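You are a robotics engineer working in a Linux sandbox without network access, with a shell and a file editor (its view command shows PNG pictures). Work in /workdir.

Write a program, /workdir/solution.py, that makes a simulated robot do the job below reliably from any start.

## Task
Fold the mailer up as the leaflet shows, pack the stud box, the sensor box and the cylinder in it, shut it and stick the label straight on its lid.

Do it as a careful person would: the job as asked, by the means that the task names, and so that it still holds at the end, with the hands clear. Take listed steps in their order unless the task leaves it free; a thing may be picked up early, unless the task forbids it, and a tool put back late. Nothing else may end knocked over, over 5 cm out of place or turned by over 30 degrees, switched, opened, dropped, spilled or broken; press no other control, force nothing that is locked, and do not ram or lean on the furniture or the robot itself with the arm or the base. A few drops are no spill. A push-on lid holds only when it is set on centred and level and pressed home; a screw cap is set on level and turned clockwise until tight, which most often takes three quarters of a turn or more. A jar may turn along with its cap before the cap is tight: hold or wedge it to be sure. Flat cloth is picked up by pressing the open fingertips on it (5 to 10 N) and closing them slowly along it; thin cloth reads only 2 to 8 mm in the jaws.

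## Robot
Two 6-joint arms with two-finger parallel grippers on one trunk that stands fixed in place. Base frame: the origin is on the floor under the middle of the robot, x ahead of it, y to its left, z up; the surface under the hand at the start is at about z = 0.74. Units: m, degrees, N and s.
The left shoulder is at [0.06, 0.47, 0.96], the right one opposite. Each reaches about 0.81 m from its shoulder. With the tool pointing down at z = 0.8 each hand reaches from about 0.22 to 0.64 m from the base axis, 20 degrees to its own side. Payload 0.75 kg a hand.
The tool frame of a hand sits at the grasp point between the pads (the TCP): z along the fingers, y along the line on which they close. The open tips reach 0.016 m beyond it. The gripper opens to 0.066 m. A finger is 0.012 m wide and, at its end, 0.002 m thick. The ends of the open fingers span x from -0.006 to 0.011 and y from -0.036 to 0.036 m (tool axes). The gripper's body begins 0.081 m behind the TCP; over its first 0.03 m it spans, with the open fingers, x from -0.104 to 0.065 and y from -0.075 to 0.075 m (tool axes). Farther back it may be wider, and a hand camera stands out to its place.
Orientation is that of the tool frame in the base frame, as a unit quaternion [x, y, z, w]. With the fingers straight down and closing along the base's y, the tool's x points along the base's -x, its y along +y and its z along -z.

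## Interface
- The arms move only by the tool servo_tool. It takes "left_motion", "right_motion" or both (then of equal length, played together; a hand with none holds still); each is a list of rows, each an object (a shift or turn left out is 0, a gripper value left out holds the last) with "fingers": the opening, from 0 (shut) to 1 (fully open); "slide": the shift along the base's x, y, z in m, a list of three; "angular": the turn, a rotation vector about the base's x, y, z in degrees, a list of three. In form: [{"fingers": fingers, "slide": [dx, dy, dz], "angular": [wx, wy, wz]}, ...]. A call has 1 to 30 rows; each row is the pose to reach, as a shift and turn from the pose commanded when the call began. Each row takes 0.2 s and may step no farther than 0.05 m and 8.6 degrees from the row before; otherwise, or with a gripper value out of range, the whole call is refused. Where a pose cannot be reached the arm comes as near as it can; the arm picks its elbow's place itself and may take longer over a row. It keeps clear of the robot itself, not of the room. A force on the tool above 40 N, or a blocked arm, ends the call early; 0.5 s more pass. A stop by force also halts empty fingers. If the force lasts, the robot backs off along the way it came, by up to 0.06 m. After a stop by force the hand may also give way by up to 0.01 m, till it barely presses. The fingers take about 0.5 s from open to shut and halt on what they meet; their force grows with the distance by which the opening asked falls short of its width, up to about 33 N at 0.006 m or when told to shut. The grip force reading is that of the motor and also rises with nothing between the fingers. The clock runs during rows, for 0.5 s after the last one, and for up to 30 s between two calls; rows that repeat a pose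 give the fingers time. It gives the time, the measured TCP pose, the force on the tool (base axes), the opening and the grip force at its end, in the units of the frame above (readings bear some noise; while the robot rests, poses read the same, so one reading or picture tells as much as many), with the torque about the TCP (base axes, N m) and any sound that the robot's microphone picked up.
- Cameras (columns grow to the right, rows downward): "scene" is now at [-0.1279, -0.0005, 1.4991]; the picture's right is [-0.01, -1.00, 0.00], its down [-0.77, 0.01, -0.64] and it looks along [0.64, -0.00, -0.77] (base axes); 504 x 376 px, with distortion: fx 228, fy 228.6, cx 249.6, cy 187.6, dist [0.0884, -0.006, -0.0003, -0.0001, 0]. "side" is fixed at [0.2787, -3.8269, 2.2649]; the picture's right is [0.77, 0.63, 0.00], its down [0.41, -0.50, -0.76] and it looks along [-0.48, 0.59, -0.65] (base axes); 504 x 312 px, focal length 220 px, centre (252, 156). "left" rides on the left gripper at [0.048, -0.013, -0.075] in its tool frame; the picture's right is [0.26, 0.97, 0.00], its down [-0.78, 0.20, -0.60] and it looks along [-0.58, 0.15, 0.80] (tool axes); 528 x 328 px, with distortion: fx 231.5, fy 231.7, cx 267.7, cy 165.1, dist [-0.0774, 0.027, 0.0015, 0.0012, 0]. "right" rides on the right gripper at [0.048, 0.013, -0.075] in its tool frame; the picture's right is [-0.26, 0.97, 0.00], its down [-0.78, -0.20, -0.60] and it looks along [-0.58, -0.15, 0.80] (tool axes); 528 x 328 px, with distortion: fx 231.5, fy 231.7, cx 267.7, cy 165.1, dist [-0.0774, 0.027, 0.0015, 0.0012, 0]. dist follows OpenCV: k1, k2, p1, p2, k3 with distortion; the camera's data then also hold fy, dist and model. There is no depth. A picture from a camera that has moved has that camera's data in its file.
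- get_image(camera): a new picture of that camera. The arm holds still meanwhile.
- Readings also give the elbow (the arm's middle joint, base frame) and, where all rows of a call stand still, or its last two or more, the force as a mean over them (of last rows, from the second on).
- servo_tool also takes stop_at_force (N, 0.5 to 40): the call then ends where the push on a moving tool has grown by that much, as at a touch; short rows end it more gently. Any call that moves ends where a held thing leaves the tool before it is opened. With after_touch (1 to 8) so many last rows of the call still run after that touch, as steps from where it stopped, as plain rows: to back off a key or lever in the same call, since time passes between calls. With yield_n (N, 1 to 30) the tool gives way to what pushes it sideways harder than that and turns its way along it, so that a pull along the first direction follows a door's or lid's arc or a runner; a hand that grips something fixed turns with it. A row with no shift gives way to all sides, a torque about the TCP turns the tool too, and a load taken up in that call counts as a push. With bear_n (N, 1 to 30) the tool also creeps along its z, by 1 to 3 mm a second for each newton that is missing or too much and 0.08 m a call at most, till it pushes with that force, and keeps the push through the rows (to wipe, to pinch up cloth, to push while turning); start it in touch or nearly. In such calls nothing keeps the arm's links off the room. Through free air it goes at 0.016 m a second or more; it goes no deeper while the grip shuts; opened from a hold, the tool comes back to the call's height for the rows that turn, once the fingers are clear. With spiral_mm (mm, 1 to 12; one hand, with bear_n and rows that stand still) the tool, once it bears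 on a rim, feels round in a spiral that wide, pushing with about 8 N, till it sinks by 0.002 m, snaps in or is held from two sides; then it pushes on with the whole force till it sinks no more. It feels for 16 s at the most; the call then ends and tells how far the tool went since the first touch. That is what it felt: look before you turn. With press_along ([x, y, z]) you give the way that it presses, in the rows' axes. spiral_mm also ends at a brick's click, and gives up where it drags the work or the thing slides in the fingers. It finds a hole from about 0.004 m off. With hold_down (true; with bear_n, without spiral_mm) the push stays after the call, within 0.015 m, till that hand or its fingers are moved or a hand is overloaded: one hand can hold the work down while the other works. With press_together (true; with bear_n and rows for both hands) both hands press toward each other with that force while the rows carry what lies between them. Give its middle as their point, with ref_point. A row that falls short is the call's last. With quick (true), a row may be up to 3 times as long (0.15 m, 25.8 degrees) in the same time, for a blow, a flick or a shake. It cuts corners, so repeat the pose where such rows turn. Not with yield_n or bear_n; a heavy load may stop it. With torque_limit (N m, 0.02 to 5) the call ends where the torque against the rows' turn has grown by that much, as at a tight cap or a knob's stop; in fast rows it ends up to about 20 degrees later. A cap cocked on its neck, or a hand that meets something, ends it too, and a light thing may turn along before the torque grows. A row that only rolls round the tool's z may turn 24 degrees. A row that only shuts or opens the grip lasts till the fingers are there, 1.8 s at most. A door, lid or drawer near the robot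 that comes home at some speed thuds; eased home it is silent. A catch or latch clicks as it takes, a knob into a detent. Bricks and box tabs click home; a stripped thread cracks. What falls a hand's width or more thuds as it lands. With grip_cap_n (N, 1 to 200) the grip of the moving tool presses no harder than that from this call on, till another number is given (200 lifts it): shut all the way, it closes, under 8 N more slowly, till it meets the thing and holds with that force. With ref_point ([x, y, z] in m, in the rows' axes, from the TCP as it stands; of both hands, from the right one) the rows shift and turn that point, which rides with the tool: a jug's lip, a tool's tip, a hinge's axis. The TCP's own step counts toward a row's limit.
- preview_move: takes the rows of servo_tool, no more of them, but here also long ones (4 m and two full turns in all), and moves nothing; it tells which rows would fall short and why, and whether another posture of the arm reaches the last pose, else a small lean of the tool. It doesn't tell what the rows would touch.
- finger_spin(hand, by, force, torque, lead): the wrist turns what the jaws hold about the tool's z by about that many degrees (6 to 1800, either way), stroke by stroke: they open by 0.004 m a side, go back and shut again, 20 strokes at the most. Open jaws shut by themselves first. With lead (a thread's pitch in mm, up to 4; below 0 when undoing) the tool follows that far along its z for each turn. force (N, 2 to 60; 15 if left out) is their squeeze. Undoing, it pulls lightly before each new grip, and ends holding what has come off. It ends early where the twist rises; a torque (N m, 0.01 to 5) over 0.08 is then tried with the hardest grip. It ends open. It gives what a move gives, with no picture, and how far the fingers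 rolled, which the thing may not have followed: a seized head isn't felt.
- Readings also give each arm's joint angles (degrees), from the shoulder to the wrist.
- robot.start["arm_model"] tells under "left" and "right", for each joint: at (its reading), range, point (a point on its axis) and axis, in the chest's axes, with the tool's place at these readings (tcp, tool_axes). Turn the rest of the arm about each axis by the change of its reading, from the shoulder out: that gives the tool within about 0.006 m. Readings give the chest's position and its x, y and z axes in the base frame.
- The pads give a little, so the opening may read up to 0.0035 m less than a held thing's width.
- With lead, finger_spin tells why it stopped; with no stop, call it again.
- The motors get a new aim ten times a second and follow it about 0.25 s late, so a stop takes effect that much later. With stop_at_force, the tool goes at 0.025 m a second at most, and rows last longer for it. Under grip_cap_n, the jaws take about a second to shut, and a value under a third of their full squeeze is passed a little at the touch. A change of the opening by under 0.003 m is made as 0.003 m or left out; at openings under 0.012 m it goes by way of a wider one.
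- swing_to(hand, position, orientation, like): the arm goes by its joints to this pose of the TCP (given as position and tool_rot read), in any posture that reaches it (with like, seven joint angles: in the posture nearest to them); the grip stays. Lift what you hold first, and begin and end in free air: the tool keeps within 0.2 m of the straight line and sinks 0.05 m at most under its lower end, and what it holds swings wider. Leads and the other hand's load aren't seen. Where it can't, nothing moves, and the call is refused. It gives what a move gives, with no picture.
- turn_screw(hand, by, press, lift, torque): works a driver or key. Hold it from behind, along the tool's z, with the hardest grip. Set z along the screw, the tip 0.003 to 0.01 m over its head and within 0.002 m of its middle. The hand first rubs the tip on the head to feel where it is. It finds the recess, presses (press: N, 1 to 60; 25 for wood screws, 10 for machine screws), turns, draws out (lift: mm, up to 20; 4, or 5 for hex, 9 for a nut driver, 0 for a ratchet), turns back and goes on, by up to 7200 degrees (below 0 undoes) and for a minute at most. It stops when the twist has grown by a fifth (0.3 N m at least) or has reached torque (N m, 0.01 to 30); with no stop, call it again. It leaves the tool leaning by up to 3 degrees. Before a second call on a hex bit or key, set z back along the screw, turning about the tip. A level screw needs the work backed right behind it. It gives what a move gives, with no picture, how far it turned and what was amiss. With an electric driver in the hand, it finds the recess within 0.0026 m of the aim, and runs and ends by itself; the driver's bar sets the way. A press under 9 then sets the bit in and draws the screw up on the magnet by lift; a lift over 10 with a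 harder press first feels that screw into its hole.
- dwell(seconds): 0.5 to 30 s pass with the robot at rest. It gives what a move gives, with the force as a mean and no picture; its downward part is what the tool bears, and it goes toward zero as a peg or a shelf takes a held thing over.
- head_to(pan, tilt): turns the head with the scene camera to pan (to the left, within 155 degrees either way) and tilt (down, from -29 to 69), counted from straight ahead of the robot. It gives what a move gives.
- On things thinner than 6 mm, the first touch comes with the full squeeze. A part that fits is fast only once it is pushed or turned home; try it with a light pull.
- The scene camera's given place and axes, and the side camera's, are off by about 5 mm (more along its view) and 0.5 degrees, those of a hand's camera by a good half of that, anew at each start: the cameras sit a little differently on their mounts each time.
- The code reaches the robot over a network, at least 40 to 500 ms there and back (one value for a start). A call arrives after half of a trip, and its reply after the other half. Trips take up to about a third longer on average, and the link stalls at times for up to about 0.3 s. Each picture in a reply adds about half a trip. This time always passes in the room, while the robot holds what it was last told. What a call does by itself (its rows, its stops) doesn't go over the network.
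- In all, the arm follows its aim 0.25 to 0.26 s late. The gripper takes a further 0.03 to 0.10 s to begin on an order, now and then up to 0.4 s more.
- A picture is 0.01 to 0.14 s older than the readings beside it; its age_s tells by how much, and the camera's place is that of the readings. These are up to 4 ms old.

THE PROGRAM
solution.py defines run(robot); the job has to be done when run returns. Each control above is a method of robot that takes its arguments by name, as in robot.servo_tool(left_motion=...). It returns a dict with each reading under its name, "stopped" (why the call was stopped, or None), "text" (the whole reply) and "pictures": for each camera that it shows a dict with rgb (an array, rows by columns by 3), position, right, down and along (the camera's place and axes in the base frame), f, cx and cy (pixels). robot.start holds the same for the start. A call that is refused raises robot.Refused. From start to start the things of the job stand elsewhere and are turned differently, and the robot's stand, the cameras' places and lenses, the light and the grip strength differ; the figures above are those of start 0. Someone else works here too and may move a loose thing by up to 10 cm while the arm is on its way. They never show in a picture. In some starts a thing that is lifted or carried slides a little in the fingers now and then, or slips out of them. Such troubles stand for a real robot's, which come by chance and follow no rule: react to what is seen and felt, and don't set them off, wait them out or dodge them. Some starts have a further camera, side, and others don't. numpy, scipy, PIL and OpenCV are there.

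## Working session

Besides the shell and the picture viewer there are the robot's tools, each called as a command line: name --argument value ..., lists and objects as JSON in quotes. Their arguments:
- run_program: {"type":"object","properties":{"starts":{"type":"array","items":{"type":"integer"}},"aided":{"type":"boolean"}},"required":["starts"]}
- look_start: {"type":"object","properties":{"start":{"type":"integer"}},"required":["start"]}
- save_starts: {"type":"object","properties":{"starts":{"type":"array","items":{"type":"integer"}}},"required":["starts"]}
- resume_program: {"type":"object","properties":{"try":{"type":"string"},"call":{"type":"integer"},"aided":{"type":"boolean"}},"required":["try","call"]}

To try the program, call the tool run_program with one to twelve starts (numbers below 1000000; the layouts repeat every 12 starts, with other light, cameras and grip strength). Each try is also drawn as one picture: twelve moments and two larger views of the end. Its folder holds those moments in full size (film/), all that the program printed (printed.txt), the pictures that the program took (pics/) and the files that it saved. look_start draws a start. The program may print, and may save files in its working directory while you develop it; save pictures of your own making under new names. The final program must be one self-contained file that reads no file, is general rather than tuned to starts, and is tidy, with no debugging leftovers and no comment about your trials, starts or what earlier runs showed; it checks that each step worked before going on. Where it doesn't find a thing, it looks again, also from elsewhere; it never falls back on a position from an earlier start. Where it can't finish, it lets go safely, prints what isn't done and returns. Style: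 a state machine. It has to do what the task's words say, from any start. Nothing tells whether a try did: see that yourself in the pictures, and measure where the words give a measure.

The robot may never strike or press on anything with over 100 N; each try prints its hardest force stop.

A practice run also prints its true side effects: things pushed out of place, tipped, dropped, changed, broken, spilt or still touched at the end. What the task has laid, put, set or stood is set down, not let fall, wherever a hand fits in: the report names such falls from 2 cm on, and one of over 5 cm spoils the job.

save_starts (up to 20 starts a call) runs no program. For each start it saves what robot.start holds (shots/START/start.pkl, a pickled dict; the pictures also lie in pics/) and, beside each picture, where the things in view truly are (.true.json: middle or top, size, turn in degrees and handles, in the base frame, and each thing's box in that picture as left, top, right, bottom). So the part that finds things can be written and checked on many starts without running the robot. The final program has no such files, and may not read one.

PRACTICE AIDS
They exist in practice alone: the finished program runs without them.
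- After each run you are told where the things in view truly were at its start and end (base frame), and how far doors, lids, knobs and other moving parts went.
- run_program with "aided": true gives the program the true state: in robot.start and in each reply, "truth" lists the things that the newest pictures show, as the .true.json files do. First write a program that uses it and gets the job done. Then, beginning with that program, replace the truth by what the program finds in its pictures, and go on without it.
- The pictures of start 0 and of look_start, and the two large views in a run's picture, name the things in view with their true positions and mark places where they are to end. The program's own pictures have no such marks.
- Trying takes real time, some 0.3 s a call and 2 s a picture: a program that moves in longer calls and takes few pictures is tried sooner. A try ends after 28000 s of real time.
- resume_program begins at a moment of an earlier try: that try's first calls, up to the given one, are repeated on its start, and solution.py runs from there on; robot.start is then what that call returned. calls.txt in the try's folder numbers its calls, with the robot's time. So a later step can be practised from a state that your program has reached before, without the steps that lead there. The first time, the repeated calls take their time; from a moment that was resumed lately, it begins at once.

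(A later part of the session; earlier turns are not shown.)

```bash
cd /workdir && cat src/50_hand.py src/65_pack.py src/70_shut.py src/75_label.py src/99_run.py; cat dev/harness.py; cat dev/r.sh dev/lg.sh build.sh dev/a1.py
```

```text
# ---------------------------------------------------------------- hands at a thing

NO_LOAD = np.zeros(3)
OUTWARD = np.array([0.0, 1.0])
MIRROR = {side: np.diag([1.0, SIGN[side], 1.0]) for side in SIDES}


def pad(axes, toward, opening):
    """The tip of the pad, in the tool frame, of the finger that lies toward a direction."""
    return TIP + [0, np.sign(axes[:, 1] @ np.r_[toward, 0][:3]) * opening * MM / 2, 0]


class Hand:
    """One hand, or both alike, moved in the frame of a thing: in mm, mirrored so that Y points to the hand's side."""

    def __init__(self, hands, bench, thing, *sides):
        self.hands, self.bench, self.thing, self.sides = hands, bench, thing, sides
        self.side, self.arm = sides[0], hands[sides[0]]

    def at(self, thing):
        return Hand(self.hands, self.bench, thing, *self.sides)

    def pose(self, point, axes, at=TIP, side=None):
        m = MIRROR[side or self.side]
        return self.thing.place.pose(m @ point, m @ axes @ m, m @ at)

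    def where(self, at=TIP):
        m = MIRROR[self.side]
        return m @ self.thing.place.local(self.arm.tip(m @ at))

    def axes(self):
        m = MIRROR[self.side]
        return m @ self.thing.place.R.T @ self.arm.pose(self.arm.goal)[1] @ m

    def opening(self):
        return min(self.hands[side].width for side in self.sides) / MM

    def play(self, plans, openings=None, load=None, **options):
        fingers = None if openings is None else dict.fromkeys(plans, np.asarray(openings) * MM)
        loads = None if load is None else {s: np.asarray(load, float) @ MIRROR[s] @ self.thing.place.R.T for s in plans}
        self.hands.play(plans, fingers, loads, **options)

    def stay(self, rows, **options):
        self.play({side: [self.hands[side].goal] * rows for side in self.sides}, **options)

    def trace(self, steps, at, speed):
        return self.hands.trace({s: [self.pose(step[0], step[1], at, s) for step in steps] for s in self.sides}, speed * MM)

    def go(self, *steps, at=TIP, opening=None, speed=120, **options):
        """Moves the tool's point `at` through (point, tool axes) steps, bearing a load or loads in turn."""
        self.play(self.trace(steps, at, speed)[0], opening, **options)

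    def sweep(self, *steps, speed=60, **options):
        """Moves through (point, tool axes, opening) steps, with the fingers keeping pace."""
        plans, counts = self.trace(steps, TIP, speed)
        openings = np.interp(np.arange(1, sum(counts) + 1), np.cumsum([0] + counts), [self.opening()] + [s[2] for s in steps])
        self.play(plans, openings, **options)

    def shift(self, *shifts, opening=None, speed=120, **options):
        """Moves through shifts from where the hand is meant to be, without turning."""
        paths = {}
        for side in self.sides:
            p, R = self.hands[side].pose(self.hands[side].goal)
            paths[side] = [(p + self.thing.place.R @ MIRROR[side] @ shift * MM, R) for shift in shifts]
        self.play(self.hands.trace(paths, speed * MM)[0], opening, **options)

    def back_off(self, distance, **options):
        self.shift(-distance * self.axes()[:, 2], **options)

    def travel(self, point, axes, opening=None, at=TIP, **options):
        """Goes through free air, round whatever is in the way."""
        for side in self.sides:
            self.travel_to(side, self.pose(point, axes, at, side), opening, **options)

    def travel_to(self, side, pose, opening=None, **options):
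        arm = self.hands[side]
        goal = arm.reach(*pose)
        if goal is None:
            raise Trouble('the %s hand cannot reach %s' % (side, np.round(pose[0], 3)))
        router = Router(self.hands, side, self.bench.blocks(), max(arm.width, (opening or 0) * MM))
        self.play({side: router.route(arm.goal, goal)}, opening, **options)

    def grip(self, opening, cap=200, rows=0):
        """Sets the opening: at once, or little by little over so many rows."""
        self.stay(max(rows, 3), openings=np.linspace(self.opening(), opening, rows + 1)[1:] if rows else opening, grip_cap_n=cap)

    def settle(self):
        self.hands.settle(self.sides)

    def press(self, load):
        """From a pose that just touches: bears on the work with a force, without sliding."""
        self.stay(3, load=load)

    def relax(self):
        """Takes the load off where the hand is."""
        self.play({side: [self.hands[side].q.copy()] for side in self.sides}, load=NO_LOAD)

    def pin(self, x, y, axes, opening, load=(0, 0, -10)):
        """Pins the card to the bench with the fingertips."""
        self.go(([x, y, 30], axes), ([x, y, 12], axes), opening=opening)
        self.settle()
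        self.go(([x, y, CARD + 1], axes), speed=30)
        self.press(load)

    def let_go(self, *shifts):
        self.relax()
        self.shift([0, 0, 8], *shifts)

    def lift_edge(self, edge, outward, axes, opening, steps, loads):
        """Slides a fingertip along the bench against an edge of the card, and carries that edge through the steps.

        The pull of the bench is eased off slowly, so that the finger is hard against the edge before it rises."""
        edge, out, at = np.r_[edge, 0], np.r_[outward, 0], pad(axes, outward, opening)
        self.travel(edge + 6 * out + [0, 0, 50], axes, opening, at)
        self.go((edge + 6 * out + [0, 0, 9], axes), at=at)
        self.settle()
        self.go((edge + 6 * out, axes), at=at, speed=20, load=[NO_LOAD, [0, 0, -3]])
        self.go((edge - out, axes), at=at, speed=12, load=[*loads[0][:2], -3])
        self.go(steps[0], at=at, load=loads[0], stride=1.2 * MM)
        found = out * np.clip((self.where(at) - steps[0][0]) @ out, -4, 4)
        self.go(*[(point + found, axes) for point, axes in steps[1:]], at=at, speed=50, load=loads[1:])


# ---------------------------------------------------------------- the things to pack

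BERTHS = {'stud box': (-4, 0), 'sensor box': (52, -13), 'cylinder': (-56, 13)}     # Y in the mailer, and the hand's lean
GRIP_HEIGHT = 6.5                             # of the fingertips over an item's underside


def outline(name, place):
    """Points round the rim of an item, on the bench."""
    length, width, _ = ITEMS[name]
    return place.world([[x * length / 2, y * width / 2, 0] for x in (-1, -0.5, 0, 0.5, 1) for y in (-1, 0, 1)])


def distance_to_blank(name, place, mailer):
    points = mailer.local(outline(name, place))
    return min(-cv2.pointPolygonTest(np.float32(panel[3]), (x, y), True) for panel in PANELS.values() for x, y, _ in points)


def distance_to_items(bench, name, place):
    others = {n: b for n, b in bench.blocks().items() if n in ITEMS and n != name}
    points = outline(name, place) + [0, 0, 8 * MM]
    return gaps(points, np.zeros(len(points)), others).min() / MM if others else np.inf


def choose_item_grasp(hand, name):
    """The room (m) of the best way to take an item by its long sides; the point along it, and the tool axes, if any."""
    place, blocks = hand.thing.place, hand.bench.blocks(without=[name, 'bench'])
    best = (-np.inf, None, None)
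    for yaw, lean, roll, x in itertools.product((0, 180), (0, -12, 12), (0, -11, 11), (0, -12, 12)):
        axes = attitude(yaw, lean, roll)
        postures = [hand.arm.reach(*hand.pose([x, 0, z], axes)) for z in (7, 80)]
        if all(q is not None and -120 < np.degrees(q[5]) < 160 for q in postures):
            room = gaps(*hand.arm.spheres(postures, (ITEMS[name][1] + 15) * MM), blocks)[:, 1:].min()
            handiness = abs(wrap(place.angle + yaw)) / 90 + abs(lean) / 4 + abs(roll) + abs(x) / 3
            best = max(best, (min(room, 12 * MM) - handiness * 0.5 * MM, x, axes), key=lambda b: b[0])
    return best


def cargo_spheres(name, x):
    length, width, _ = ITEMS[name]
    return np.array([(TIP[0] / MM - x + f * length / 2, y * (width / 2 - 8), 14, 12)
                     for f in (-0.85, -0.3, 0.3, 0.85) for y in (-1, 1)]) * MM


def grip_pose(x, axes):
    """The origin and axes of a gripped item in the tool frame."""
    level = pointing(axes[:, 2] * [1, 0, 1], axes[:, 0] * [1, 0, 1])
    return TIP - level.T @ [x, 0, GRIP_HEIGHT] * MM, level.T


def spots_near(place):
    """Places at the side of the bench for an item, the handiest first."""
    spots = [Place(x, y, place.angle + turn) for x in np.arange(0.28, 0.59, 0.02) for y in np.arange(0.32, 0.52, 0.02)
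             for turn in (0, wrap(-place.angle, 180), wrap(90 - place.angle, 180))]
    return sorted(spots, key=lambda spot: np.linalg.norm(spot.origin - place.origin) + abs(spot.angle - place.angle) * MM)


def is_free(hand, name, spot, x, axes):
    """Whether a held item can be set down at a place, and taken up from there again."""
    q = hand.arm.reach(*hand.at(Thing(spot)).pose([x, 0, GRIP_HEIGHT], axes))
    return (q is not None and abs(q[5] - hand.arm.goal[5]) < 2 and distance_to_items(hand.bench, name, spot) > 35
            and gaps(*hand.arm.spheres(q, 66 * MM), hand.bench.blocks([name, 'bench', *PANELS])).min() > 8 * MM)


def choose_berth(bench, name, packed, grip):
    """The fingertips' point and the tool axes that set a held item in its berth, on top of whatever lies there."""
    (y, lean), width, mailer = BERTHS[name], ITEMS[name][1], bench.mailer.place
    floor = CARD
    for other in packed:
        across = mailer.local(outline(other, bench.items[other].place))[:, 1]
        if across.min() < y + width / 2 - 6 and across.max() > y - width / 2 + 6:
            floor = CARD + ITEMS[other][2]
    axes = attitude(0, np.degrees(np.arctan(grip[1][2, 0] / grip[1][0, 0])), lean)
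    offset = axes @ (grip[0] - TIP) / MM
    return np.array([4 - offset[0], y, floor + GRIP_HEIGHT - 0.5 + width / 2 * np.sin(np.radians(abs(lean)))]), axes


def way_into_box(hand, berth, axes):
    """Steps that keep a held item low, and the wrist clear of the lid's wing, till it is over its berth."""
    (x0, y0, _), (x, y, z) = hand.where(), berth
    return [([x0, max(y0, 275), 40], hand.axes())] + [(point, axes) for point in (
        [x - 10, 275, 40], [x - 10, 160, 42], [x - 8, 145, 95], [x, y, 95])]


# ---------------------------------------------------------------- shutting the lid

def on_lid(lid, point, axes):
    """A point and tool axes that are given on the flat blank, as they are with the lid at an angle."""
    R, t = panel_frames({'back': 90, 'lid': lid})['lid']
    return R @ point + t, R @ axes


def beside(lean, tilt, yaw=0):
    """Tool axes on the flat blank: the wrist leans outward, then swings toward the flap."""
    return rot('x', -lean) @ attitude(yaw, tilt)


WING_CREASE = np.array([185, 87, CARD / 2])
FLAP_CREASE = np.array([229.5, 55, CARD / 2])


def flap_pose(lid, flap, out=0):
    axes = rot('y', -flap) @ beside(90, 12 - flap / 12, 180)
    return on_lid(lid, polar(FLAP_CREASE, [1, 0], 40, flap) - out * axes[:, 2], axes)


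def wedge(lid, flap, depth, out=0):
    """Fingers astride the edge between lid and flap, from the side; they hold the flap at the given angle."""
    axes, half = rot('y', 90 - flap / 2) @ beside(90, np.interp(lid, [-45, 20], [6, 22]), 180), np.radians(90 - flap / 2)
    point = polar([229.5, 62, CARD / 2], [1, 0], depth, 90 + flap / 2) - out * axes[:, 2]
    return (*on_lid(lid, point, axes), min(2 * (depth + 5) * np.tan(half) + CARD / np.cos(half), 66))


def fold_flap(hand, lid):
    """Takes the tuck flap from the side and bends it far over."""
    hand.travel(*flap_pose(lid, 0, 100), 60)
    hand.go(flap_pose(lid, 0))
    hand.grip(0, rows=5)
    if hand.opening() > 1:
        hand.go(*[flap_pose(lid, flap) for flap in (25, 50, 75, 100, 120, 138, 110, 75)])
    hand.grip(30)
    hand.back_off(100)


def bend_wings(hand, lid):
    """Takes flat wings by their faces and bends them till they stay half up."""
    def wing(angle, radius=20, lean=None):
        return on_lid(lid, polar(WING_CREASE, OUTWARD, radius, angle), beside(90 - angle if lean is None else lean, 12))

    hand.travel(*wing(20, 130, 65), 60)
    hand.go(wing(10, 70, 65), wing(20, 22, 65), speed=100)
    hand.grip(0, rows=5)
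    hand.go(*[wing(angle) for angle in (40, 60, 82, 60, 45)], speed=100)
    hand.grip(40)
    hand.go(wing(45, 100), speed=100)


def squeeze_wings(hand, lid):
    """Squeezes half-raised wings flat onto the lid; they spring back to upright."""
    def side(y, height):
        return on_lid(lid, [180, y, height], beside(88, 20))

    def over(angle):
        _, y, height = polar(WING_CREASE, OUTWARD, 38, angle)
        height = max(height + 1, 4)
        return (*side(y, (height - 3) / 2), height + 3)

    hand.travel(*side(175, 15), 32)
    hand.go(side(140, 10), speed=100)
    hand.sweep(*[over(angle) for angle in (45, 60, 90, 110, 130, 145, 160)], (*side(48, 3), 0))
    hand.hands.dwell(1)
    hand.sweep(over(150), over(120), over(90), (*side(135, 20), 45), (*side(185, 20), 45), speed=100)


def swing_lid(hand, lid):
    """Brings the lid over with the flap held in, till the flap's rim is behind the front wall."""
    hand.travel(*wedge(lid - 2, 72, 12, 100)[:2], 66)
    hand.go(wedge(lid - 2, 72, 12)[:2])
    steps = ((-35, 85, 16), (-20, 95, 17), (0, 108, 17), (20, 116, 17), (35, 116, 17), (50, 116, 17), (60, 116, 17), (71, 112, 17))
    hand.sweep(wedge(lid, 75, 14), *[wedge(max(angle, lid), flap, depth) for angle, flap, depth in steps], speed=100)


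def on_lid_top(lid):
    return on_lid(lid, [205, 25, -1], DOWN)[0], attitude(-90, 0, 25)


# ---------------------------------------------------------------- the label

LID_TOP = 66.0                                # height of the shut lid in mm
LABEL_GOAL = (0, -20)                         # where the leaflet shows the label's middle on the shut mailer
LABEL_GRIP = np.array([-28, 37, 0.0])         # where the fingertips take it, on the part that overhangs the feeder
DABBING = attitude(-90, 0, 20)


class LabelGrasp:
    """A way to take the label from the hand's own side, with one finger over it and one under it."""

    def __init__(self, side, heading, pitch, flip):
        self.side, self.heading, self.pitch, self.flip = side, heading, pitch, flip
        self.point = LABEL_GRIP.copy()

    def step(self, height, pitch=None, back=0):
        """Point and tool axes in the label's frame."""
        along = rot('z', -self.heading) @ rot('y', self.pitch if pitch is None else pitch) @ [1, 0, 0]
        return self.point + [0, 0, height] - back * along, pointing(along, self.flip * np.cross(along, [0, 0, 1]))

    def taking(self):
        return [self.step(0, back=42), self.step(0), self.step(60)]

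    def laying(self):
        return [self.step(height, pitch, back) for height, pitch, back in
                ((80, 10, 0), (45, 8, -4), (32, 8, -4), (22, 10, -2), (13, 14, 0), (5, 24, 0), (16, 24, 27), (55, 24, 75))]


def label_goal(mailer):
    return Place(*mailer.world([*LABEL_GOAL, 0])[:2], mailer.angle, mailer.rise + LID_TOP * MM)


def choose_label_grasp(hands, bench):
    """The roomiest way to take the label that also lets it be laid on the lid."""
    blocks = bench.blocks(without=['label', 'deck', 'left base', 'right base', 'lid', 'flap'])
    goal, options = Thing(label_goal(bench.mailer.place)), []
    for grasp in [LabelGrasp(*g) for g in itertools.product(SIDES, range(40, 116, 5), (22, 30, 38), (1, -1))]:
        hand = Hand(hands, bench, bench.label, grasp.side)
        poses = [hand.pose(*s) for s in grasp.taking()]
        poses += [(p - [5 * MM, 0, 0], R) for p, R in poses[::-1]] + [hand.at(goal).pose(*s) for s in grasp.laying()[::2]]
        postures = list(itertools.takewhile(lambda q: q is not None, (hand.arm.reach(*pose) for pose in poses)))
        if len(postures) == len(poses) and all(q[4] > np.radians(12) and max(abs(q[[3, 5]])) < np.radians(160) for q in postures):
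            taking = gaps(*hand.arm.spheres(postures[:3], 24 * MM), blocks).min() / MM
            laying = gaps(*hand.arm.spheres(postures[6:], 0), blocks)[:, 10:].min() / MM
            if taking > 4 and laying > -2:
                options.append((min(taking, 9) + min(laying, 4) - abs(grasp.heading - 75) / 20 - grasp.pitch / 3
                                - 3 * (grasp.side == 'left') + grasp.flip / 2, grasp, postures[:6]))
    for _, grasp, postures in sorted(options, key=lambda option: -option[0]):
        if hands.allows(grasp.side, postures):
            return grasp
    raise Trouble('there is no way to take the label')


def dab(hand, y):
    """Presses the label down with both fingertips, one near each long edge."""
    hand.go(([0, y, 14], DABBING))
    hand.settle()
    hand.go(([0, y, 2], DABBING), speed=30)
    hand.press([0, 0, -5])


def run(robot):
    job, state = Job(robot), 'survey'
    while state != 'done':
        state = job.step(state)


# ================= development harness
import pickle, os, sys, time, traceback
np.set_printoptions(precision=1, suppress=True, linewidth=200)
TRUE={'back wall':'back','front wall':'front','lid':'lid','tuck flap':'flap','outer wall':'outer','wall top':'top','inner wall':'inner','lid wing':'wing'}
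def short(n): return ''.join(w[0] for w in n.split()).capitalize() if ' ' in n else n[:2]
LOG=[None]
def log(*a):
    if LOG[0] is None: LOG[0]=open('log.txt','w')
    LOG[0].write(' '.join(map(str,a))+'\n'); LOG[0].flush()
class Spy:
    def __init__(s,robot,n=0): s.r=robot; s.start=robot.start; s.Refused=robot.Refused; s.n=n; s.truth={}; s.fresh={}; s.note(robot.start); s.t=0
    def note(s,r):
        if 'truth' in r:
            s.fresh={t['name']:dict(t,n=s.n) for t in r['truth']}; s.truth.update(s.fresh)
        s.t=r.get('time_s',getattr(s,'t',0))
    def __getattr__(s,k):
        f=getattr(s.r,k)
        def g(**kw):
            s.n+=1; r=f(**kw); s.note(r)
            if k=='get_image': c=kw['camera']; PICS.append((c,{k:(np.asarray(v,np.uint8) if k=='rgb' else v) for k,v in r['pictures'][c].items()},{h:(a.q,a.width) for h,a in JOB[0].hands.arms.items()}))
            if 'text' in r:
                for l in r['text'].split('\n'):
                    if not l.startswith(('left_','right_','chest','head','time','taken','truth')) and 'allow a turn' not in l and 'would fall short' not in l: log('   [%d] %s'%(s.n,l[:170]))
            return r
        return g
OFF=[0,0]
def tplace(t,turn=0): return Place(t['centre'][0]+OFF[0],t['centre'][1]+OFF[1],wrap(t['yaw']+turn))
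def tc(t): return np.array(t['centre'])+[*OFF,0]
def tfolds(truth):
    o={}
    for n,t in truth.items():
        if 'now' in t and n.startswith('mailer '):
            n=n[7:]; p=''
            if n.startswith(('left','right')): p,n=n.split(' ',1); p+=' '
            o[p+TRUE.get(n,n)]=t['now']
    return o
LAST={}
def tell(job,tag=''):
    H=job.hands; spy=H.robot; place=job.mailer.place; s=''
    if place is None: return log(spy.n,tag)
    m=spy.fresh.get('mailer')
    if m: s='m(%.0f,%.0f,%.0f,a%.0f,t%.0f)'%(*place.local(tc(m)),wrap(m['yaw']+90-place.angle),m['tilt'])
    f=tfolds(spy.truth); ch={k:v for k,v in f.items() if abs(v-LAST.get(k,0))>=2}; LAST.update(ch)
    log('%d %s'%(spy.n,tag),s,' '.join('%s=%.0f'%(short(k),v) for k,v in sorted(ch.items())),'|',
          ' '.join('%s(%.0f,%.0f,%.0f)e(%.0f,%.0f,%.0f)f(%.0f,%.0f,%.0f)w%.0f'%(h[0],*place.local(H[h].tip()),*(H[h].miss()@place.R*1000),*(H[h].force@place.R),H[h].width*1000) for h in MOVED))
MOVED=[]
PICS=[]
def dump(job,tag,extra=None):
    b=job.bench; spy=job.hands.robot
    P=lambda p:p and (p.x,p.y,p.angle,p.rise)
    pickle.dump(dict(tag=tag,n=spy.n,views=list(PICS),truth=dict(spy.truth),mailer=P(b.mailer.place),folds=dict(b.folds),label=P(b.label.place),locked=set(b.locked),
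        items={k:P(v.place) for k,v in b.items.items()},arms={h:(a.q,a.cal,a.width,a.load) for h,a in job.hands.arms.items()},extra=extra,bal=job.eyes.balances,se=job.eyes.scene_error),open('see_%04d.pkl'%spy.n,'wb')); PICS.clear()
def spy_eyes(job):
    spy=job.hands.robot; E=job.eyes
    def vs(p,name,turn=0):
        t=spy.truth.get(name)
        if not p or not t: return '%s'%p
        return '%s true(%.0f,%.0f,%.0f,a%.1f,t%.0f)%s'%(p,*p.local(tc(t)),wrap(t['yaw']+turn-p.angle,180),t['tilt'],'' if t.get('n',0)>spy.n-8 else ' stale')
    def hook(name,after):
        f=getattr(E,name)
        def g(*a,**k):
            r=f(*a,**k); after(r,*a,**k); return r
        setattr(E,name,g)
    def cal(r,views):
        p=job.mailer.place
        if 'mailer' in spy.truth: t=spy.truth['mailer']; OFF[:]=p.x-t['centre'][0],p.y-t['centre'][1]
        log('  cal',vs(p,'mailer',90),'off',np.array(OFF)*1000,*[np.degrees(job.hands[h].cal[:6]) for h in SIDES]); dump(job,'cal')
    def item(r,name,views,*a,**k):
        log('  item',spy.n,name,len(views),vs(r,name))
        if PICS: dump(job,'item',name)
    def label(r,views,*a,**k):
        log('  label',spy.n,[v.name for v in views],vs(r,'label',90),r and '%.0f'%(r.rise*1000)); dump(job,'label')
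    hook('calibrate',cal); hook('find_item',item); hook('find_label',label)
    hook('find_blank',lambda r,v:log('  blank',vs(r,'mailer',90)))
    hook('find_held',lambda r,n,s,g:(log('  held',n,r),dump(job,'helditem',(n,g))))
    see=E.see_mailer
    def see_mailer(changed):
        b=job.bench; before=(b.mailer.place,dict(b.folds))
        try: see(changed)
        finally:
            after=(b.mailer.place,dict(b.folds)); b.mailer.place=before[0]; b.folds.update(before[1]); dump(job,'mailer',changed); b.mailer.place=after[0]; b.folds.update(after[1])
        tf=tfolds({k:v for k,v in spy.truth.items() if v.get('n',0)>=spy.n-4}); f=dict(b.folds); MOVED[:]=[]
        for s in SIDES:
            if s+' top' in tf and s+' inner' in tf: tf[s+' inner']+=tf[s+' top']-f[s+' top']; tf[s+' top']=f[s+' top']
        tell(job,'SEE %s '%b.mailer.place+' '.join('%s%s:%.0f'%('!'*bool(abs(f[n]-tf.get(n,f[n]))>8),short(n),f[n])+('/%.0f'%tf[n] if abs(f[n]-tf.get(n,f[n]))>3 else '') for n in f if n in changed and (len(changed)<9 or abs(f[n])>5) or abs(f[n]-tf.get(n,f[n]))>8)+' ;')
    E.see_mailer=see_mailer
def freeze(o):
    if isinstance(o,(Place,Thing,Arm,Bench,LabelGrasp)): return ('@',type(o).__name__,freeze(vars(o)))
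    if isinstance(o,dict): return {k:freeze(v) for k,v in o.items()}
    if isinstance(o,(list,tuple)): return type(o)(freeze(v) for v in o)
    return o
def thaw(o):
    if isinstance(o,tuple) and len(o)==3 and isinstance(o[0],str) and o[0]=='@':
        x=object.__new__(globals()[o[1]]); vars(x).update(thaw(o[2])); return x
    if isinstance(o,dict): return {k:thaw(v) for k,v in o.items()}
    if isinstance(o,(list,tuple)): return type(o)(thaw(v) for v in o)
    return o
def save(job,state):
    keep={k:v for k,v in vars(job).items() if k not in('hands','bench','eyes','mailer','folds','left','right','both')}
    eyes={k:v for k,v in vars(job.eyes).items() if k in('balances','scene_error')}
    pickle.dump(freeze(dict(state=state,n=job.hands.robot.n,arms=job.hands.arms,bench=job.bench,keep=keep,eyes=eyes,clicks=job.hands.clicks,off=OFF,truth=job.hands.robot.truth,sig=sig(job.hands.reply))),open('ck_%04d.pkl'%job.hands.robot.n,'wb'))
def sig(r): return tuple(r['left_position'])+tuple(r['right_position'])
JOB=[None]
def make(robot):
    """a job, from the checkpoint that matches the moment if there is one"""
    import glob
    job=JOB[0]=Job(Spy(robot)); state='survey'
    if robot.start.get('time_s',1)>0.5 and RESUME:
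        fs=['/workdir/runs/%s/ck_%04d.pkl'%r for r in RESUME]
        for f in [min(fs,key=lambda f:np.abs(np.subtract(pickle.load(open(f,'rb'))['sig'],sig(robot.start))).sum())]:
            log('resumed',f); d=thaw(pickle.load(open(f,'rb'))); state=d['state']; job.hands.robot.n=d['n']; job.hands.clicks=d['clicks']; OFF[:]=d.get('off',[0,0])
            job.hands.robot.truth={**d['truth'],**job.hands.robot.truth}
            for h in SIDES: vars(job.hands[h]).update(vars(d['arms'][h]))
            b=d['bench']; job.mailer.place=b.mailer.place; job.folds.update(b.folds)
            vars(job.bench).update({k:v for k,v in vars(b).items() if k not in('mailer','folds')}); vars(job).update(d['keep']); vars(job.eyes).update(d['eyes']); job.visits=collections.Counter(job.visits); job.troubles=collections.Counter()
    spy_eyes(job)
    play=Hands.play
    def played(self,plans,*a,**k):
        MOVED[:]=list(plans); who=[f.name for f in traceback.extract_stack()[:-1] if f.name not in('play','played','stay','<lambda>','go','move','shift')][-2:]
        w=''
        if job.mailer.place:
            B=job.bench.blocks(['bench','label',*PANELS])
            for h,plan in plans.items():
                g=gaps(*self[h].spheres(plan,self[h].width),B).min((0,1))
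                w+=''.join(' !%s:%s %.0f'%(h[0],n,x*1000) for n,x in zip(B,g) if x<-.004 and not (n in ITEMS and ('item' in ''.join(who) or 'room' in ''.join(who) or 'pack' in ''.join(who))))
        try: play(self,plans,*a,**k)
        finally:
            if self.stops: MOVED[:]=SIDES
            if w or 'settle' not in who: tell(job,'.'.join(who)+w)
    Hands.play=played
    return job,state
RESUME=None
def drive(job,state,stop='done',begin=None,most=6):
    global print
    state=begin or state; path=[]; t0=time.time(); real=print; spy=job.hands.robot
    def print(*a):
        real('@%d'%spy.n,*[str(x)[:110] for x in a]); log('TROUBLE',*a)
        if sys.exc_info()[0]: log(' '.join('%s:%d'%(f.name,f.lineno) for f in traceback.extract_tb(sys.exc_info()[2])))
    try:
        while state not in('done',stop):
            save(job,state); log('=== %s call %d t=%.0f'%(state,spy.n,spy.t)); path.append('%s@%d'%(state,spy.n))
            if sum(job.troubles.values())>most: raise Trouble('enough')
            state=job.step(state)
        save(job,state); path.append('%s@%d'%(state,spy.n))
    except Exception as e:
        log(traceback.format_exc()); path.append('FAIL@%d %r'%(spy.n,e))
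        for c in ('scene','left','right'): spy.get_image(camera=c)
    real(' '.join(path[-3:]),'t=%.0f real=%.0f'%(spy.t,time.time()-t0))
#!/bin/bash
# r.sh "drive args" try:call ...   builds solution.py for resuming
cd /workdir; A=$1; shift; echo -n "RESUME=[" > dev/a0.py; for r in "$@"; do echo -n "('${r%:*}',${r#*:})," >> dev/a0.py; done; echo "]" >> dev/a0.py
echo -e "def run(robot):\n    drive(*make(robot)$A)" >> dev/a0.py; ./build.sh dev/a0.py
#!/bin/bash
# lg.sh try from-call [to-call]
awk -v a=$2 -v b=${3:-9999} '{n=$1+0; if($1=="===")n=$(NF-1)+0; if(n>0)c=n; if(c>=a&&c<=b)print}' /workdir/runs/$1/log.txt | grep -v '^  File\|^    [a-z~^]\|^Traceback\|^ *[~^]*$' | sed 's/travel.travel_to/T/; s/(0,0,[12],a-\?0,t0)//' | cut -c1-${W:-150}
#!/bin/bash
cd /workdir; cat src/*.py dev/harness.py "$1" > solution.py && python3 -c "import ast;ast.parse(open('solution.py').read())"
def run(robot):
    drive(*make(robot))
```

```bash
cd /workdir && cat src/60_fold.py; cat dev/vis.py; ls dev | tr '\n' ' '; ls runs | tail -14
```

```text
# ---------------------------------------------------------------- folding the end walls

AHEAD = np.array([1.0, 0.0])
BACK_FOOT = np.array([56.5, 86, CARD / 2])        # points on the creases of the flat blank
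LID_HINGE = np.array([119.5, 100, CARD / 2])
FRONT_FOOT = np.array([-56.5, -52, CARD / 2])


def strut(outward, angles, push, lift):
    """The loads with which a fingertip carries a caught edge round its crease."""
    return np.array([polar(NO_LOAD, outward, -push, a) + polar(NO_LOAD, outward, lift, a + 90) for a in angles])


def lift_lid(hand):
    """Catches the flat lid at its corner and bends it up, so that it stays clear of the bench."""
    edge, outward, axes = np.array([218.5, 101]), unit([163, 58]), rot('z', 30) @ attitude(-90, 9, 12)
    at, angles = pad(axes, outward, 38), range(4, 77, 4)
    hand.lift_edge(edge, outward, axes, 38, [(polar(LID_HINGE, AHEAD, 97, a), rot('y', -0.2 * a) @ axes) for a in angles],
                   strut(AHEAD, angles, 8, 2) - [0, 2.5, 0])
    hand.go(*[(polar(LID_HINGE + [0, y, 0], AHEAD, r, a), rot('y', -15) @ axes) for r, a, y in ((99, 68, 1), (135, 68, 7))],
            at=at, load=[NO_LOAD] * 5)


def lid_axes(angle, steep=65, tilt=0):
    """Tool axes for a finger on either face of the lid, which stands at an angle to the bench."""
    return rot('y', -angle) @ rot('z', -steep) @ rot('x', tilt) @ pointing([0, -1, 0], [-1, 0, 0])


def at_lid(back, lid, x=204, y=86, lift=0, twist=0, **slant):
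    return on_panel('lid', {'back': back, 'lid': lid}, x, y, lift), lid_axes(back + lid - twist, **slant)


def pinch_lid(hand, back, lid):
    """Slips one finger under the lifted lid's corner and takes that corner by its faces."""
    low, raised = {'steep': 35, 'tilt': np.interp(back + lid, [35, 70], [30, 10])}, max(back, 15)
    hand.travel(*at_lid(back, lid, 235, 165, 70, **low), 66)
    hand.go(at_lid(back, lid, 230, 150, 10, **low), at_lid(back, lid, 205, 105, 10, **low),
            at_lid(raised - 7, 67 - raised, 205, 100, 25, steep=45, tilt=15), at_lid(raised, 77 - raised, 203, 86, 15))
    hand.grip(0, rows=5)


def raise_back_wall(hand):
    """Pulls the pinched lid taut and tips it back, so that the wall under it swings up and over."""
    hand.go(*[(polar(BACK_FOOT, AHEAD, radius, angle), lid_axes(slope)) for angle, radius, slope in
              ((62, 148, 72), (66, 162, 60), (69, 162, 48), (72, 159, 42), (76, 152, 40), (82, 140, 42))], speed=60)


def crease_back_wall(hand):
    """Bends the wall as far as its ears allow, so that it stays nearly upright."""
    hand.go(at_lid(138, -72), speed=80)
    hand.go(at_lid(150, -84), speed=80, load=[0, 0, -10])
    hand.hands.dwell(10)
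    hand.go(at_lid(138, -78), speed=80, load=NO_LOAD)
    hand.go(at_lid(120, -68), at_lid(102, -54), at_lid(88, -44), speed=80)
    hand.grip(45)
    hand.go(at_lid(88, -44, 210, 170))


def lift_front_wall(hand):
    """Catches the rim of the flat front wall and bends it up, so that it stays clear of the bench."""
    axes, angles = attitude(-92, -10, 4), range(4, 85, 4)
    at = pad(axes, -AHEAD, 42)
    hand.lift_edge([-119.5, -52], -AHEAD, axes, 42, [(polar(FRONT_FOOT, -AHEAD, 61, a), axes) for a in angles],
                   strut(-AHEAD, angles, 11, 3))
    hand.go(*[(polar(FRONT_FOOT, -AHEAD, r, a), axes) for r, a in ((61, 70), (62, 52), (74, 38), (90, 50))], at=at, load=[NO_LOAD] * 5)


def push_front_wall(hand):
    """Bends the lifted front wall as far as its ears allow, with a fingertip that goes round its crease."""
    def touch(radius, angle):
        axes = attitude(*[np.interp(angle, [20, 100], ends) for ends in ((-90, -70), (-11, -32), (12, 15))])
        opening = np.interp(angle, [40, 110], [62, 18])
        return polar(FRONT_FOOT - [0, 20, 0], -AHEAD, radius, angle) + axes @ (TIP - pad(axes, -AHEAD, opening)) / MM, axes, opening

    def sweep(*steps, push=0.0):
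        hand.sweep(*[touch(*step) for step in steps], speed=80, load=strut(-AHEAD, [a for _, a in steps], 0, push))

    hand.travel(*touch(90, 45))
    sweep((90, 35), (76, 12), (60, 20))
    sweep(*[(55, a) for a in range(30, 135, 12)], push=2.5)
    sweep((55, 138), (55, 146), (55, 151), push=11)
    hand.hands.dwell(10)
    sweep((55, 140), (55, 120), (58, 90), (62, 60), (85, 60), (110, 70))


# ---------------------------------------------------------------- folding the side walls

SIDE_FOOT = np.array([0, 98.2, CARD / 2])
SIDE_RIDGE = np.array([0, 168.1, CARD / 2])


def on_inner_wall(outer, rolled, depth):
    """A point on the far face of the left inner wall, `depth` from its crease; `rolled` is both upper creases' sum."""
    top = min(0.7 * rolled, 90)
    return on_panel('left inner', {'left outer': outer, 'left top': top, 'left inner': rolled - top}, 0, 168.1 + depth, -2)


def fold_ear(hand, end, wall, wall_pushed):
    """Bends an ear far inward with the shut fingers, so that it stays in."""
    s, name = (1 if end == 'back' else -1), 'left %s ear' % end

    def touch(angle):
        folds = {end: np.interp(angle, [-20, 50, 120], [wall, *wall_pushed]), name: angle}
        return (on_panel(name, folds, s * 90, 135, -5),
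                attitude(-90, np.interp(angle, [60, 150], [0, -8 * s]), np.interp(angle, [0, 60], [30 + 5 * s, 35])))

    point, axes = touch(-42)
    hand.travel(point + [0, 35, 30], axes, 0)
    hand.go((point + [0, 22, 0], axes), (point, axes))
    hand.go(*[touch(a) for a in (-20, 0, 20, 40, 60, 75, 90, 105, 120, 130, 140, 152)], speed=80)
    hand.hands.dwell(3)
    point, axes = touch(65)
    hand.go(*[touch(a) for a in (130, 110, 90, 70)], (point + [0, 40, 25], axes), (point + [0, 45, 50], axes))


def astride(lean=0):
    """Tool axes for a finger on either side of a side wall, with the wrist leaning outward and away from the lid."""
    return rot('y', -12) @ attitude(0, 0, lean)


def upright_end_wall(hand, end, wall, ear):
    """Takes an end wall by its folded ear and presses that ear down on the floor, which stands the wall upright."""
    s, name = (1 if end == 'back' else -1), 'left %s ear' % end

    def at_ear(wall, ear, rise=0):
        axes = rot('y', s * (90 - wall) - 13 * (1 + s)) @ DOWN
        return on_panel(name, {end: wall, name: ear}, s * 88, 128) - rise * axes[:, 2], axes

    hand.travel(*at_ear(wall, ear, 50), 36)
    hand.settle()
    hand.go(at_ear(wall, ear))
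    hand.sweep((*at_ear(wall, 90), 0), speed=5)
    hand.grip(0)
    if hand.opening() < 1:
        raise Trouble('the %s ear could not be gripped' % end)
    hand.go(at_ear((wall + 91) / 2, 90), at_ear(91, 90), speed=20, load=[NO_LOAD, [0, 0, -10]])


def lift_inner_wall(hand):
    """Catches the rim of a flat inner wall and bends it up, so that it stays clear of the bench."""
    axes, centre, angles = attitude(0, 0, 11), SIDE_RIDGE - [0, 1.5, 0], range(4, 89, 4)
    at = pad(axes, OUTWARD, 42)
    hand.lift_edge([0, 230], OUTWARD, axes, 42, [(polar(centre, OUTWARD, 60.5, a), axes) for a in angles],
                   strut(OUTWARD, angles, 8, 2))
    hand.go(*[(polar(centre, OUTWARD, r, a), axes) for r, a in ((61, 78), (62, 65), (66, 50), (85, 48))], at=at, load=[NO_LOAD] * 5)


def pinch_inner_wall(hand, angle):
    """Takes the lifted inner wall by its faces."""
    axes, point = astride(25), polar(SIDE_RIDGE, OUTWARD, 35, angle + 6)
    opening = 2 * (polar(SIDE_RIDGE, OUTWARD, 62, angle) - point) @ axes[:, 1] + 18
    hand.travel(point - 55 * axes[:, 2], axes, opening)
    hand.settle()
    hand.go((point, axes))
    hand.sweep((polar(SIDE_RIDGE, OUTWARD, 35, 65), axes, 0), speed=15)


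def crease_side_wall(hand):
    """Stands the side up by the pinched inner wall, then clamps the top strip and bends the crease under it."""
    hand.go(*[(polar(polar(SIDE_FOOT, OUTWARD, 69, a), OUTWARD, 35, 65 + a / 3.6), astride(25 - a / 3.6))
              for a in range(10, 91, 10)], speed=70)
    hand.grip(0, cap=4)
    hand.go(([0, 98, 65], astride()), speed=40, load=[[0, 0, -6]] * 6)
    hand.relax()
    hand.grip(12)
    hand.go(([0, 98, 63.5], astride()), speed=20)
    hand.settle()
    hand.grip(0)
    hand.go(*[(polar(SIDE_FOOT, OUTWARD, 63, a), astride(lean)) for a, lean in
              ((75, -3), (60, -6), (45, -9), (30, -12), (12, -15), (30, -12), (45, -9), (60, -6), (75, -3), (88, 0),
               (70, 5), (50, 10))], speed=70)
    hand.grip(44)
    hand.back_off(85)


def rolling(outer, rolled, depth, lean, opening=None):
    """One fingertip on the inner wall's far face; unless an opening is given, the other one backs the outer wall."""
    axes, inner, face = astride(lean), on_inner_wall(outer, rolled, depth), polar(NO_LOAD, OUTWARD, 1, outer - 90)
    opening = (2 - (inner - SIDE_FOOT) @ face) / (axes[:, 1] @ face) if opening is None else opening
    return inner + axes[:, 1] * opening / 2, axes, opening


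def raise_side_wall(hand, outer, rolled):
    """Pushes a creased side up against the ears, and its top strip over them."""
    steps = ((45, 50, 16, 30, 20), (60, 54, 15, 30, 24), (75, 58, 14, 30, 30), (88, 64, 13, 30, 34), (90, 80, 13, 30, 32))
    if rolled > 75:
        steps = ((outer, rolled, 24, 60, 50), (outer, rolled, 24, 60), (outer / 2 + 45, rolled, 20, 46))
    point, axes, opening = rolling(*steps[0])
    hand.travel(point + [0, 45, 60], axes, opening)
    hand.go((point + [0, 40, 0], axes))
    hand.sweep(*[rolling(*step) for step in steps], rolling(90, max(rolled, 95), 13, 30))


def ease_back_wall(hand):
    """Lets the held back wall lean out a little, so that the top strip can pass down inside it."""
    hand.relax()
    turn = rot('y', 5.5)
    hand.go((BACK_FOOT + turn @ (hand.where() - BACK_FOOT), turn @ hand.axes()), speed=10)


def roll_side_wall(hand):
    """Pushes the inner wall over and down, close to its crease so that the top strip turns as well."""
    hand.sweep(*[rolling(90, *step) for step in ((120, 14, 28), (135, 16, 22), (145, 26, 12), (150, 42, 0))], speed=30)


def squeeze_side_wall(hand):
    """Squeezes the double wall low down, which brings its tabs over their slots."""
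    hand.sweep(([0, 83, 17], astride(), 36), speed=30)
    hand.sweep(([0, 95, 17], astride(), 0), speed=12)


def wipe_side_wall(hand):
    """Strokes the lightly held double wall downward, which draws its tabs into their slots."""
    hand.grip(30)
    hand.go(([0, 95, 28], astride()))
    hand.settle()
    hand.grip(0, rows=5)
    hand.grip(0, cap=6)
    hand.go(([0, 95, 8], astride()), speed=20, load=[0, 0, -10])
    hand.relax()


def leave_side_wall(hand):
    hand.grip(30)
    hand.go(([0, 95, 85], astride()))


def seat_side_wall(hand, force=15):
    """From above the double wall: presses on its top, with the fingertips across it."""
    axes = attitude(-90, 0, -2)
    hand.go(([0, 93, 82], axes), opening=20)
    hand.settle()
    hand.go(([0, 93, 66], axes), speed=30)
    hand.press([0, 0, -force])
    hand.let_go([0, 0, 40])


def hold_side_wall(hand):
    """Takes a double wall by its faces."""
    hand.travel([0, 95, 100], astride(), 34)
    hand.go(([0, 95, 36], astride()))
    hand.settle()
    hand.grip(0, rows=5)
exec(open('/workdir/dev/lib.py').read())
TRUE={'back wall':'back','front wall':'front','lid':'lid','tuck flap':'flap','outer wall':'outer','wall top':'top','inner wall':'inner','lid wing':'wing'}
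def short(n): return ''.join(w[0] for w in n.split()).capitalize() if ' ' in n else n[:2]
def tfolds(truth,since=-1):
    o={}
    for n,t in truth.items():
        if 'now' in t and n.startswith('mailer ') and t.get('n',1e9)>=since:
            n=n[7:]; p=''
            if n.startswith(('left','right')): p,n=n.split(' ',1); p+=' '
            o[p+TRUE.get(n,n)]=t['now']
    return o
def tplace(t,turn=0): return Place(*t['centre'][:2],wrap(t['yaw']+turn))
ARMS={}
def load(run,n):
    d=pickle.load(open('/workdir/runs/%s/see_%04d.pkl'%(run,n),'rb')); k=int(run.split('start')[1].split('_')[0])
    if k not in ARMS:
        st=start(k) if k<32 else start(k%12); ARMS[k]={s:Arm(st,s) for s in SIDES}
    for s,(q,cal,w,l) in d['arms'].items(): a=ARMS[k][s]; a.q,a.cal,a.width,a.load=q,cal.copy(),w,l
    d['A']=ARMS[k]; return d
def sees(run,tag=None):
    for f in sorted(glob.glob('/workdir/runs/%s/see_*.pkl'%run)):
        d=load(run,int(f[-8:-4]))
        if tag is None or d['tag'] in tag.split(): yield d
def draw(view,shape=None,frames=None,camera=None,S=2,crop=None):
    im=np.clip(view.rgb*1.3,0,255)*(0.45+0.55*view.clear[...,None]); im[...,1]+=25*(1-view.clear); c=camera or view.camera
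    if view.name=='scene':
        S=S*3; m=view.project(frames[1].mean(0) if crop is None else crop,c); o=np.clip(m-[88,60],0,[504-176,376-110]).astype(int); im=im[o[1]:o[1]+110,o[0]:o[0]+176]
    else: o=np.zeros(2)
    im=cv2.resize(im.astype(np.uint8),None,fx=S,fy=S,interpolation=cv2.INTER_CUBIC)[:328*S//(3 if view.name=='scene' else 1)].copy()
    if shape:
        pl,p,_,_,out=shape.rim(frames,view,c)
        for (u,v),k in zip((view.project(shape.placed(frames,pl,p),c)-o+.5)*S-.5,out):
            if abs(u)+abs(v)<1e4: cv2.circle(im,(int(u*16),int(v*16)),20,(0,255,0) if k else (255,0,255),-1,cv2.LINE_AA,4)
    return im if view.name=='scene' else im[::-1,::-1]
def sheet(T,c,out='/workdir/pics/a.png',width=1600):
    T=list(T)
    while len(T)%c: T.append(T[0]*0)
    im=np.vstack([np.hstack(T[i:i+c]) for i in range(0,len(T),c)])[...,::-1]; cv2.imwrite(out,cv2.resize(im,None,fx=min(1,width/im.shape[1]),fy=min(1,width/im.shape[1]),interpolation=cv2.INTER_AREA))
class Fake:
    """plays recorded pictures to Eyes"""
    def __init__(s): s.robot=s
    def set(s,d,cals=None):
        s.arms=d['A']; s.P={c:p for c,p,_ in d['views']}
        for k in SIDES: s.arms[k].cal=np.zeros(15) if cals is None else cals[k].copy()
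    def get_image(s,camera): return {'pictures':{camera:s.P[camera]}}
def eyes_for(run):
    cals,se,bal,off=pickle.load(open('/workdir/dev/cals.pkl','rb'))[run]; H=Fake(); E=Eyes(H,Bench()); E.balances,E.scene_error=bal,se; return H,E,cals,off
def replay(run,n):
    """new-style dump: Eyes with the beliefs of that moment, and the views"""
    d=load(run,n); H=Fake(); H.arms=d['A']; E=Eyes(H,Bench()); B=E.bench; E.balances,E.scene_error=d['bal'],d['se']; P=lambda p:p and Place(*p)
    B.mailer.place=P(d['mailer']); B.folds.update(d['folds']); B.label.place=B.feeder=P(d['label']); B.locked=d['locked']
    for k,v in d['items'].items(): B.items[k].place=P(v)
    V=[]
    for c,p,arms in d['views']:
        for h,(q,w) in arms.items(): H.arms[h].q,H.arms[h].width=q,w
        H.P={c:p}; V.append(E.shoot(c))
    H.P={c:p for c,p,_ in d['views']}
    return d,E,V
def grey(a,view): 
    im=np.repeat(((a+1)*127).astype(np.uint8)[...,None],3,2); return im if view.name=='scene' else im[::-1,::-1]
a0.py a1.py a2.py c1.py c2.py c3.py c4.py c5.py c6.py c7.py c8.py cals.pkl clear.py dry.py ds.py e1.py e10.py e11.py e12.py e13.py e14.py e15.py e16.py e17.py e18.py e19.py e2.py e20.py e21.py e22.py e23.py e24.py e25.py e26.py e27.py e28.py e3.py e30.py e31.py e4.py e5.py e6.py e7.py e8.py e9.py flat.py harness.py kin.py lg.sh lib.py locks.sh r.sh show.py show2.py sub.py t1.py t2.py top.py v1.py v10.py v11.py v12.py v13.py v14.py v15.py v16.py v2.py v3.py v30.py v31.py v32.py v33.py v4.py v5.py v6.py v7.py v8.py v9.py vis.py 090_start101
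091_start101
092_start120
092_start121
092_start122
092_start123
092_start124
092_start125
092_start126
092_start127
092_start128
092_start129
092_start130
092_start131
```

```bash
cd /workdir && for s in 125 130; do echo "--- $s"; n=$(grep -m1 '=== take label' runs/092_start$s/log.txt | awk '{print $5}'); W=190 dev/lg.sh 092_start$s $n $((n+32)) | grep -v "stops so far"; done
```

```text
--- 125
520 SEE (0.3434, 0.0801, 3.4) li:92 ; m(2,0,1,a-0,t0)  | 
=== take label call 520 t=908
521 rest.travel_to m(2,0,1,a-0,t0)  | l(-53,352,242)e(-1,-1,2)f(4,0,-0)w66
522 rest.travel_to m(2,0,1,a-0,t0)  | r(-103,-505,241)e(0,-1,1)f(5,1,1)w66
  label 523 ['scene'] (0.3940, -0.2570, 3.0) true(-2,3,-0,a-1.0,t0) 75
   [524] every row is in reach
525 T m(2,0,1,a-0,t0)  | r(-9,-414,90)e(-1,-0,-1)f(1,0,2)w26
  label 526 ['right'] (0.3948, -0.2604, 2.1) true(-2,6,-2,a-0.1,t0) 77
527 step.take_label m(2,0,1,a-0,t0)  | r(-8,-406,87)e(-2,0,-1)f(1,-1,2)w26
530 step.take_label m(2,0,1,a-0,t0)  | r(3,-379,77)e(0,0,0)f(-2,-1,3)w26
531 take_label.grip m(2,0,1,a-0,t0)  | r(3,-379,78)e(1,-0,1)f(-6,-3,7)w2
TROUBLE take label: the fingers have met the feeder
step:2169 take_label:2090
532 let_go.relax m(2,0,1,a-0,t0)  | l(-57,352,243)e(-1,-1,1)f(3,-1,0)w66
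533 let_go.grip m(2,0,1,a-0,t0)  | l(-57,352,243)e(-2,-1,1)f(3,-1,-1)w66
534 let_go.back_off m(2,0,1,a-0,t0)  | l(-56,353,313)e(-0,-1,2)f(1,-1,-3)w66
535 let_go.relax m(2,0,1,a-0,t0)  | r(3,-378,82)e(0,1,4)f(-8,-2,7)w0
536 let_go.grip m(2,0,1,a-0,t0)  | r(6,-379,81)e(3,0,4)f(-2,0,0)w26
537 let_go.back_off m(2,0,1,a-0,t0)  | r(-17,-442,101)e(-1,-1,-3)f(2,-0,-4)w26
538 T m(2,0,1,a-0,t0)  | l(34,233,151)e(0,-0,1)f(1,-0,2)w66
539 T m(2,0,1,a-0,t0)  | r(7,-236,153)e(1,-1,3)f(-3,-2,0)w66
542 SEE (0.3436, 0.0789, 3.4) fr:89 ba:90 li:90 fl:83 !Lw:72/96 !Rw:73/95 ; m(2,2,1,a-0,t0)  | 
=== take label call 542 t=952
543 rest.travel_to m(2,2,1,a-0,t0)  | l(-53,354,241)e(-1,-0,1)f(4,-1,-0)w66
544 rest.travel_to m(2,2,1,a-0,t0)  | r(-104,-505,241)e(-0,-1,1)f(4,0,-0)w66
  label 545 ['scene'] (0.6130, -0.1309, -1.3) true(-224,-140,1,a10.3,t11) 75
   [546] every row is in reach
547 T m(2,2,1,a-0,t0)  | r(211,-296,93)e(1,-1,2)f(-4,-1,1)w26
  label 548 ['right'] None None
TROUBLE take label: the label is not where it was
step:2169 take_label:2083
549 let_go.relax m(2,2,1,a-0,t0)  | l(-55,355,241)e(-1,-0,1)f(4,-1,1)w66
550 let_go.grip m(2,2,1,a-0,t0)  | l(-56,355,241)e(-1,-0,0)f(4,0,1)w66
551 let_go.back_off m(2,2,1,a-0,t0)  | l(-55,355,312)e(-1,-0,1)f(1,-1,-3)w66
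552 let_go.relax m(2,2,1,a-0,t0)  | r(213,-296,93)e(2,-0,0)f(-0,-1,-2)w26
--- 130
571 SEE (0.3454, 0.0818, -2.7) li:91 ; m(3,1,1,a-0,t0)  | 
=== take label call 571 t=1142
572 rest.travel_to m(3,1,1,a-0,t0)  | l(-91,343,244)e(1,-2,4)f(4,-0,-0)w66
573 rest.travel_to m(3,1,1,a-0,t0)  | r(-52,-514,240)e(-1,1,-0)f(5,1,-0)w66
  label 574 ['scene'] (0.4151, -0.2644, -35.1) true(0,0,-0,a-0.9,t0) 75
   [575] every row is in reach
576 T !r:deck -19 !r:right base -38 m(3,1,1,a-0,t0)  | r(13,-383,88)e(-1,2,-3)f(3,0,3)w26
  label 577 ['right'] None None
TROUBLE take label: the label is not where it was
step:2169 take_label:2083
578 let_go.relax m(3,1,1,a-0,t0)  | l(-91,341,249)e(1,-2,4)f(1,-0,-4)w66
579 let_go.grip m(3,1,1,a-0,t0)  | l(-91,341,249)e(1,-2,5)f(1,-1,-3)w66
580 let_go.back_off m(3,1,1,a-0,t0)  | l(-92,343,315)e(1,-1,1)f(1,-1,-2)w66
581 let_go.relax !r:deck -21 !r:right base -40 m(3,1,1,a-0,t0)  | r(10,-382,85)e(-2,2,-2)f(1,-0,3)w26
582 let_go.grip !r:deck -21 !r:right base -40 m(3,1,1,a-0,t0)  | r(9,-382,84)e(-2,1,-3)f(2,1,3)w51
=== take label call 582 t=1174
583 rest.travel_to m(3,1,1,a-0,t0)  | l(-91,343,244)e(0,-1,4)f(0,2,2)w66
584 rest.travel_to !r:deck -11 !r:right base -29 m(3,1,1,a-0,t0)  | r(-54,-514,242)e(-2,1,2)f(1,-0,-3)w66
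  label 585 ['scene'] (0.4152, -0.2645, -35.1) true(0,0,-0,a-0.9,t0) 75
   [586] every row is in reach
587 T !r:deck -19 !r:right base -38 m(3,1,1,a-0,t0)  | r(11,-381,89)e(-3,4,-2)f(2,1,2)w26
  label 588 ['right'] None None
TROUBLE take label: the label is not where it was
step:2169 take_label:2083
589 let_go.relax m(3,1,1,a-0,t0)  | l(-93,342,243)e(-1,-1,2)f(3,-1,0)w66
590 let_go.grip m(3,1,1,a-0,t0)  | l(-93,342,243)e(-1,-1,2)f(4,-1,-0)w66
591 let_go.back_off m(3,1,1,a-0,t0)  | l(-91,344,312)e(2,-1,2)f(1,-0,-2)w66
592 let_go.relax !r:deck -21 !r:right base -40 m(3,1,1,a-0,t0)  | r(7,-379,86)e(-3,2,-1)f(3,-0,3)w26
593 let_go.grip !r:deck -21 !r:right base -40 m(3,1,1,a-0,t0)  | r(5,-379,86)e(-4,2,-2)f(1,-1,1)w51
=== take label call 593 t=1205
594 rest.travel_to m(3,1,1,a-0,t0)  | l(-88,345,245)e(4,0,5)f(-0,1,2)w66
595 rest.travel_to !r:deck -11 !r:right base -30 m(3,1,1,a-0,t0)  | r(-54,-514,240)e(-3,0,0)f(-0,0,-3)w66
  label 596 ['scene'] (0.4151, -0.2645, -35.1) true(0,1,-0,a-0.9,t0) 75
   [597] every row is in reach
598 T !r:deck -19 !r:right base -38 m(3,1,1,a-0,t0)  | r(11,-383,90)e(-3,2,-0)f(2,1,2)w26
  label 599 ['right'] (0.4126, -0.2668, -35.2) true(1,4,-1,a-0.8,t0) 76
600 step.take_label !r:deck -13 !r:right base -33 m(3,1,1,a-0,t0)  | r(19,-377,86)e(-1,3,-2)f(-1,-2,4)w26
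601 settle.settle !r:deck -13 !r:right base -33 m(3,1,1,a-0,t0)  | r(19,-380,89)e(-1,0,1)f(2,1,2)w26
602 settle.settle !r:deck -13 !r:right base -33 m(3,1,1,a-0,t0)  | r(19,-381,87)e(0,-1,-1)f(-4,-0,-4)w26
603 step.take_label !r:deck -8 !r:right base -28 m(3,1,1,a-0,t0)  | r(40,-361,78)e(-0,-0,1)f(-2,-2,3)w26
```

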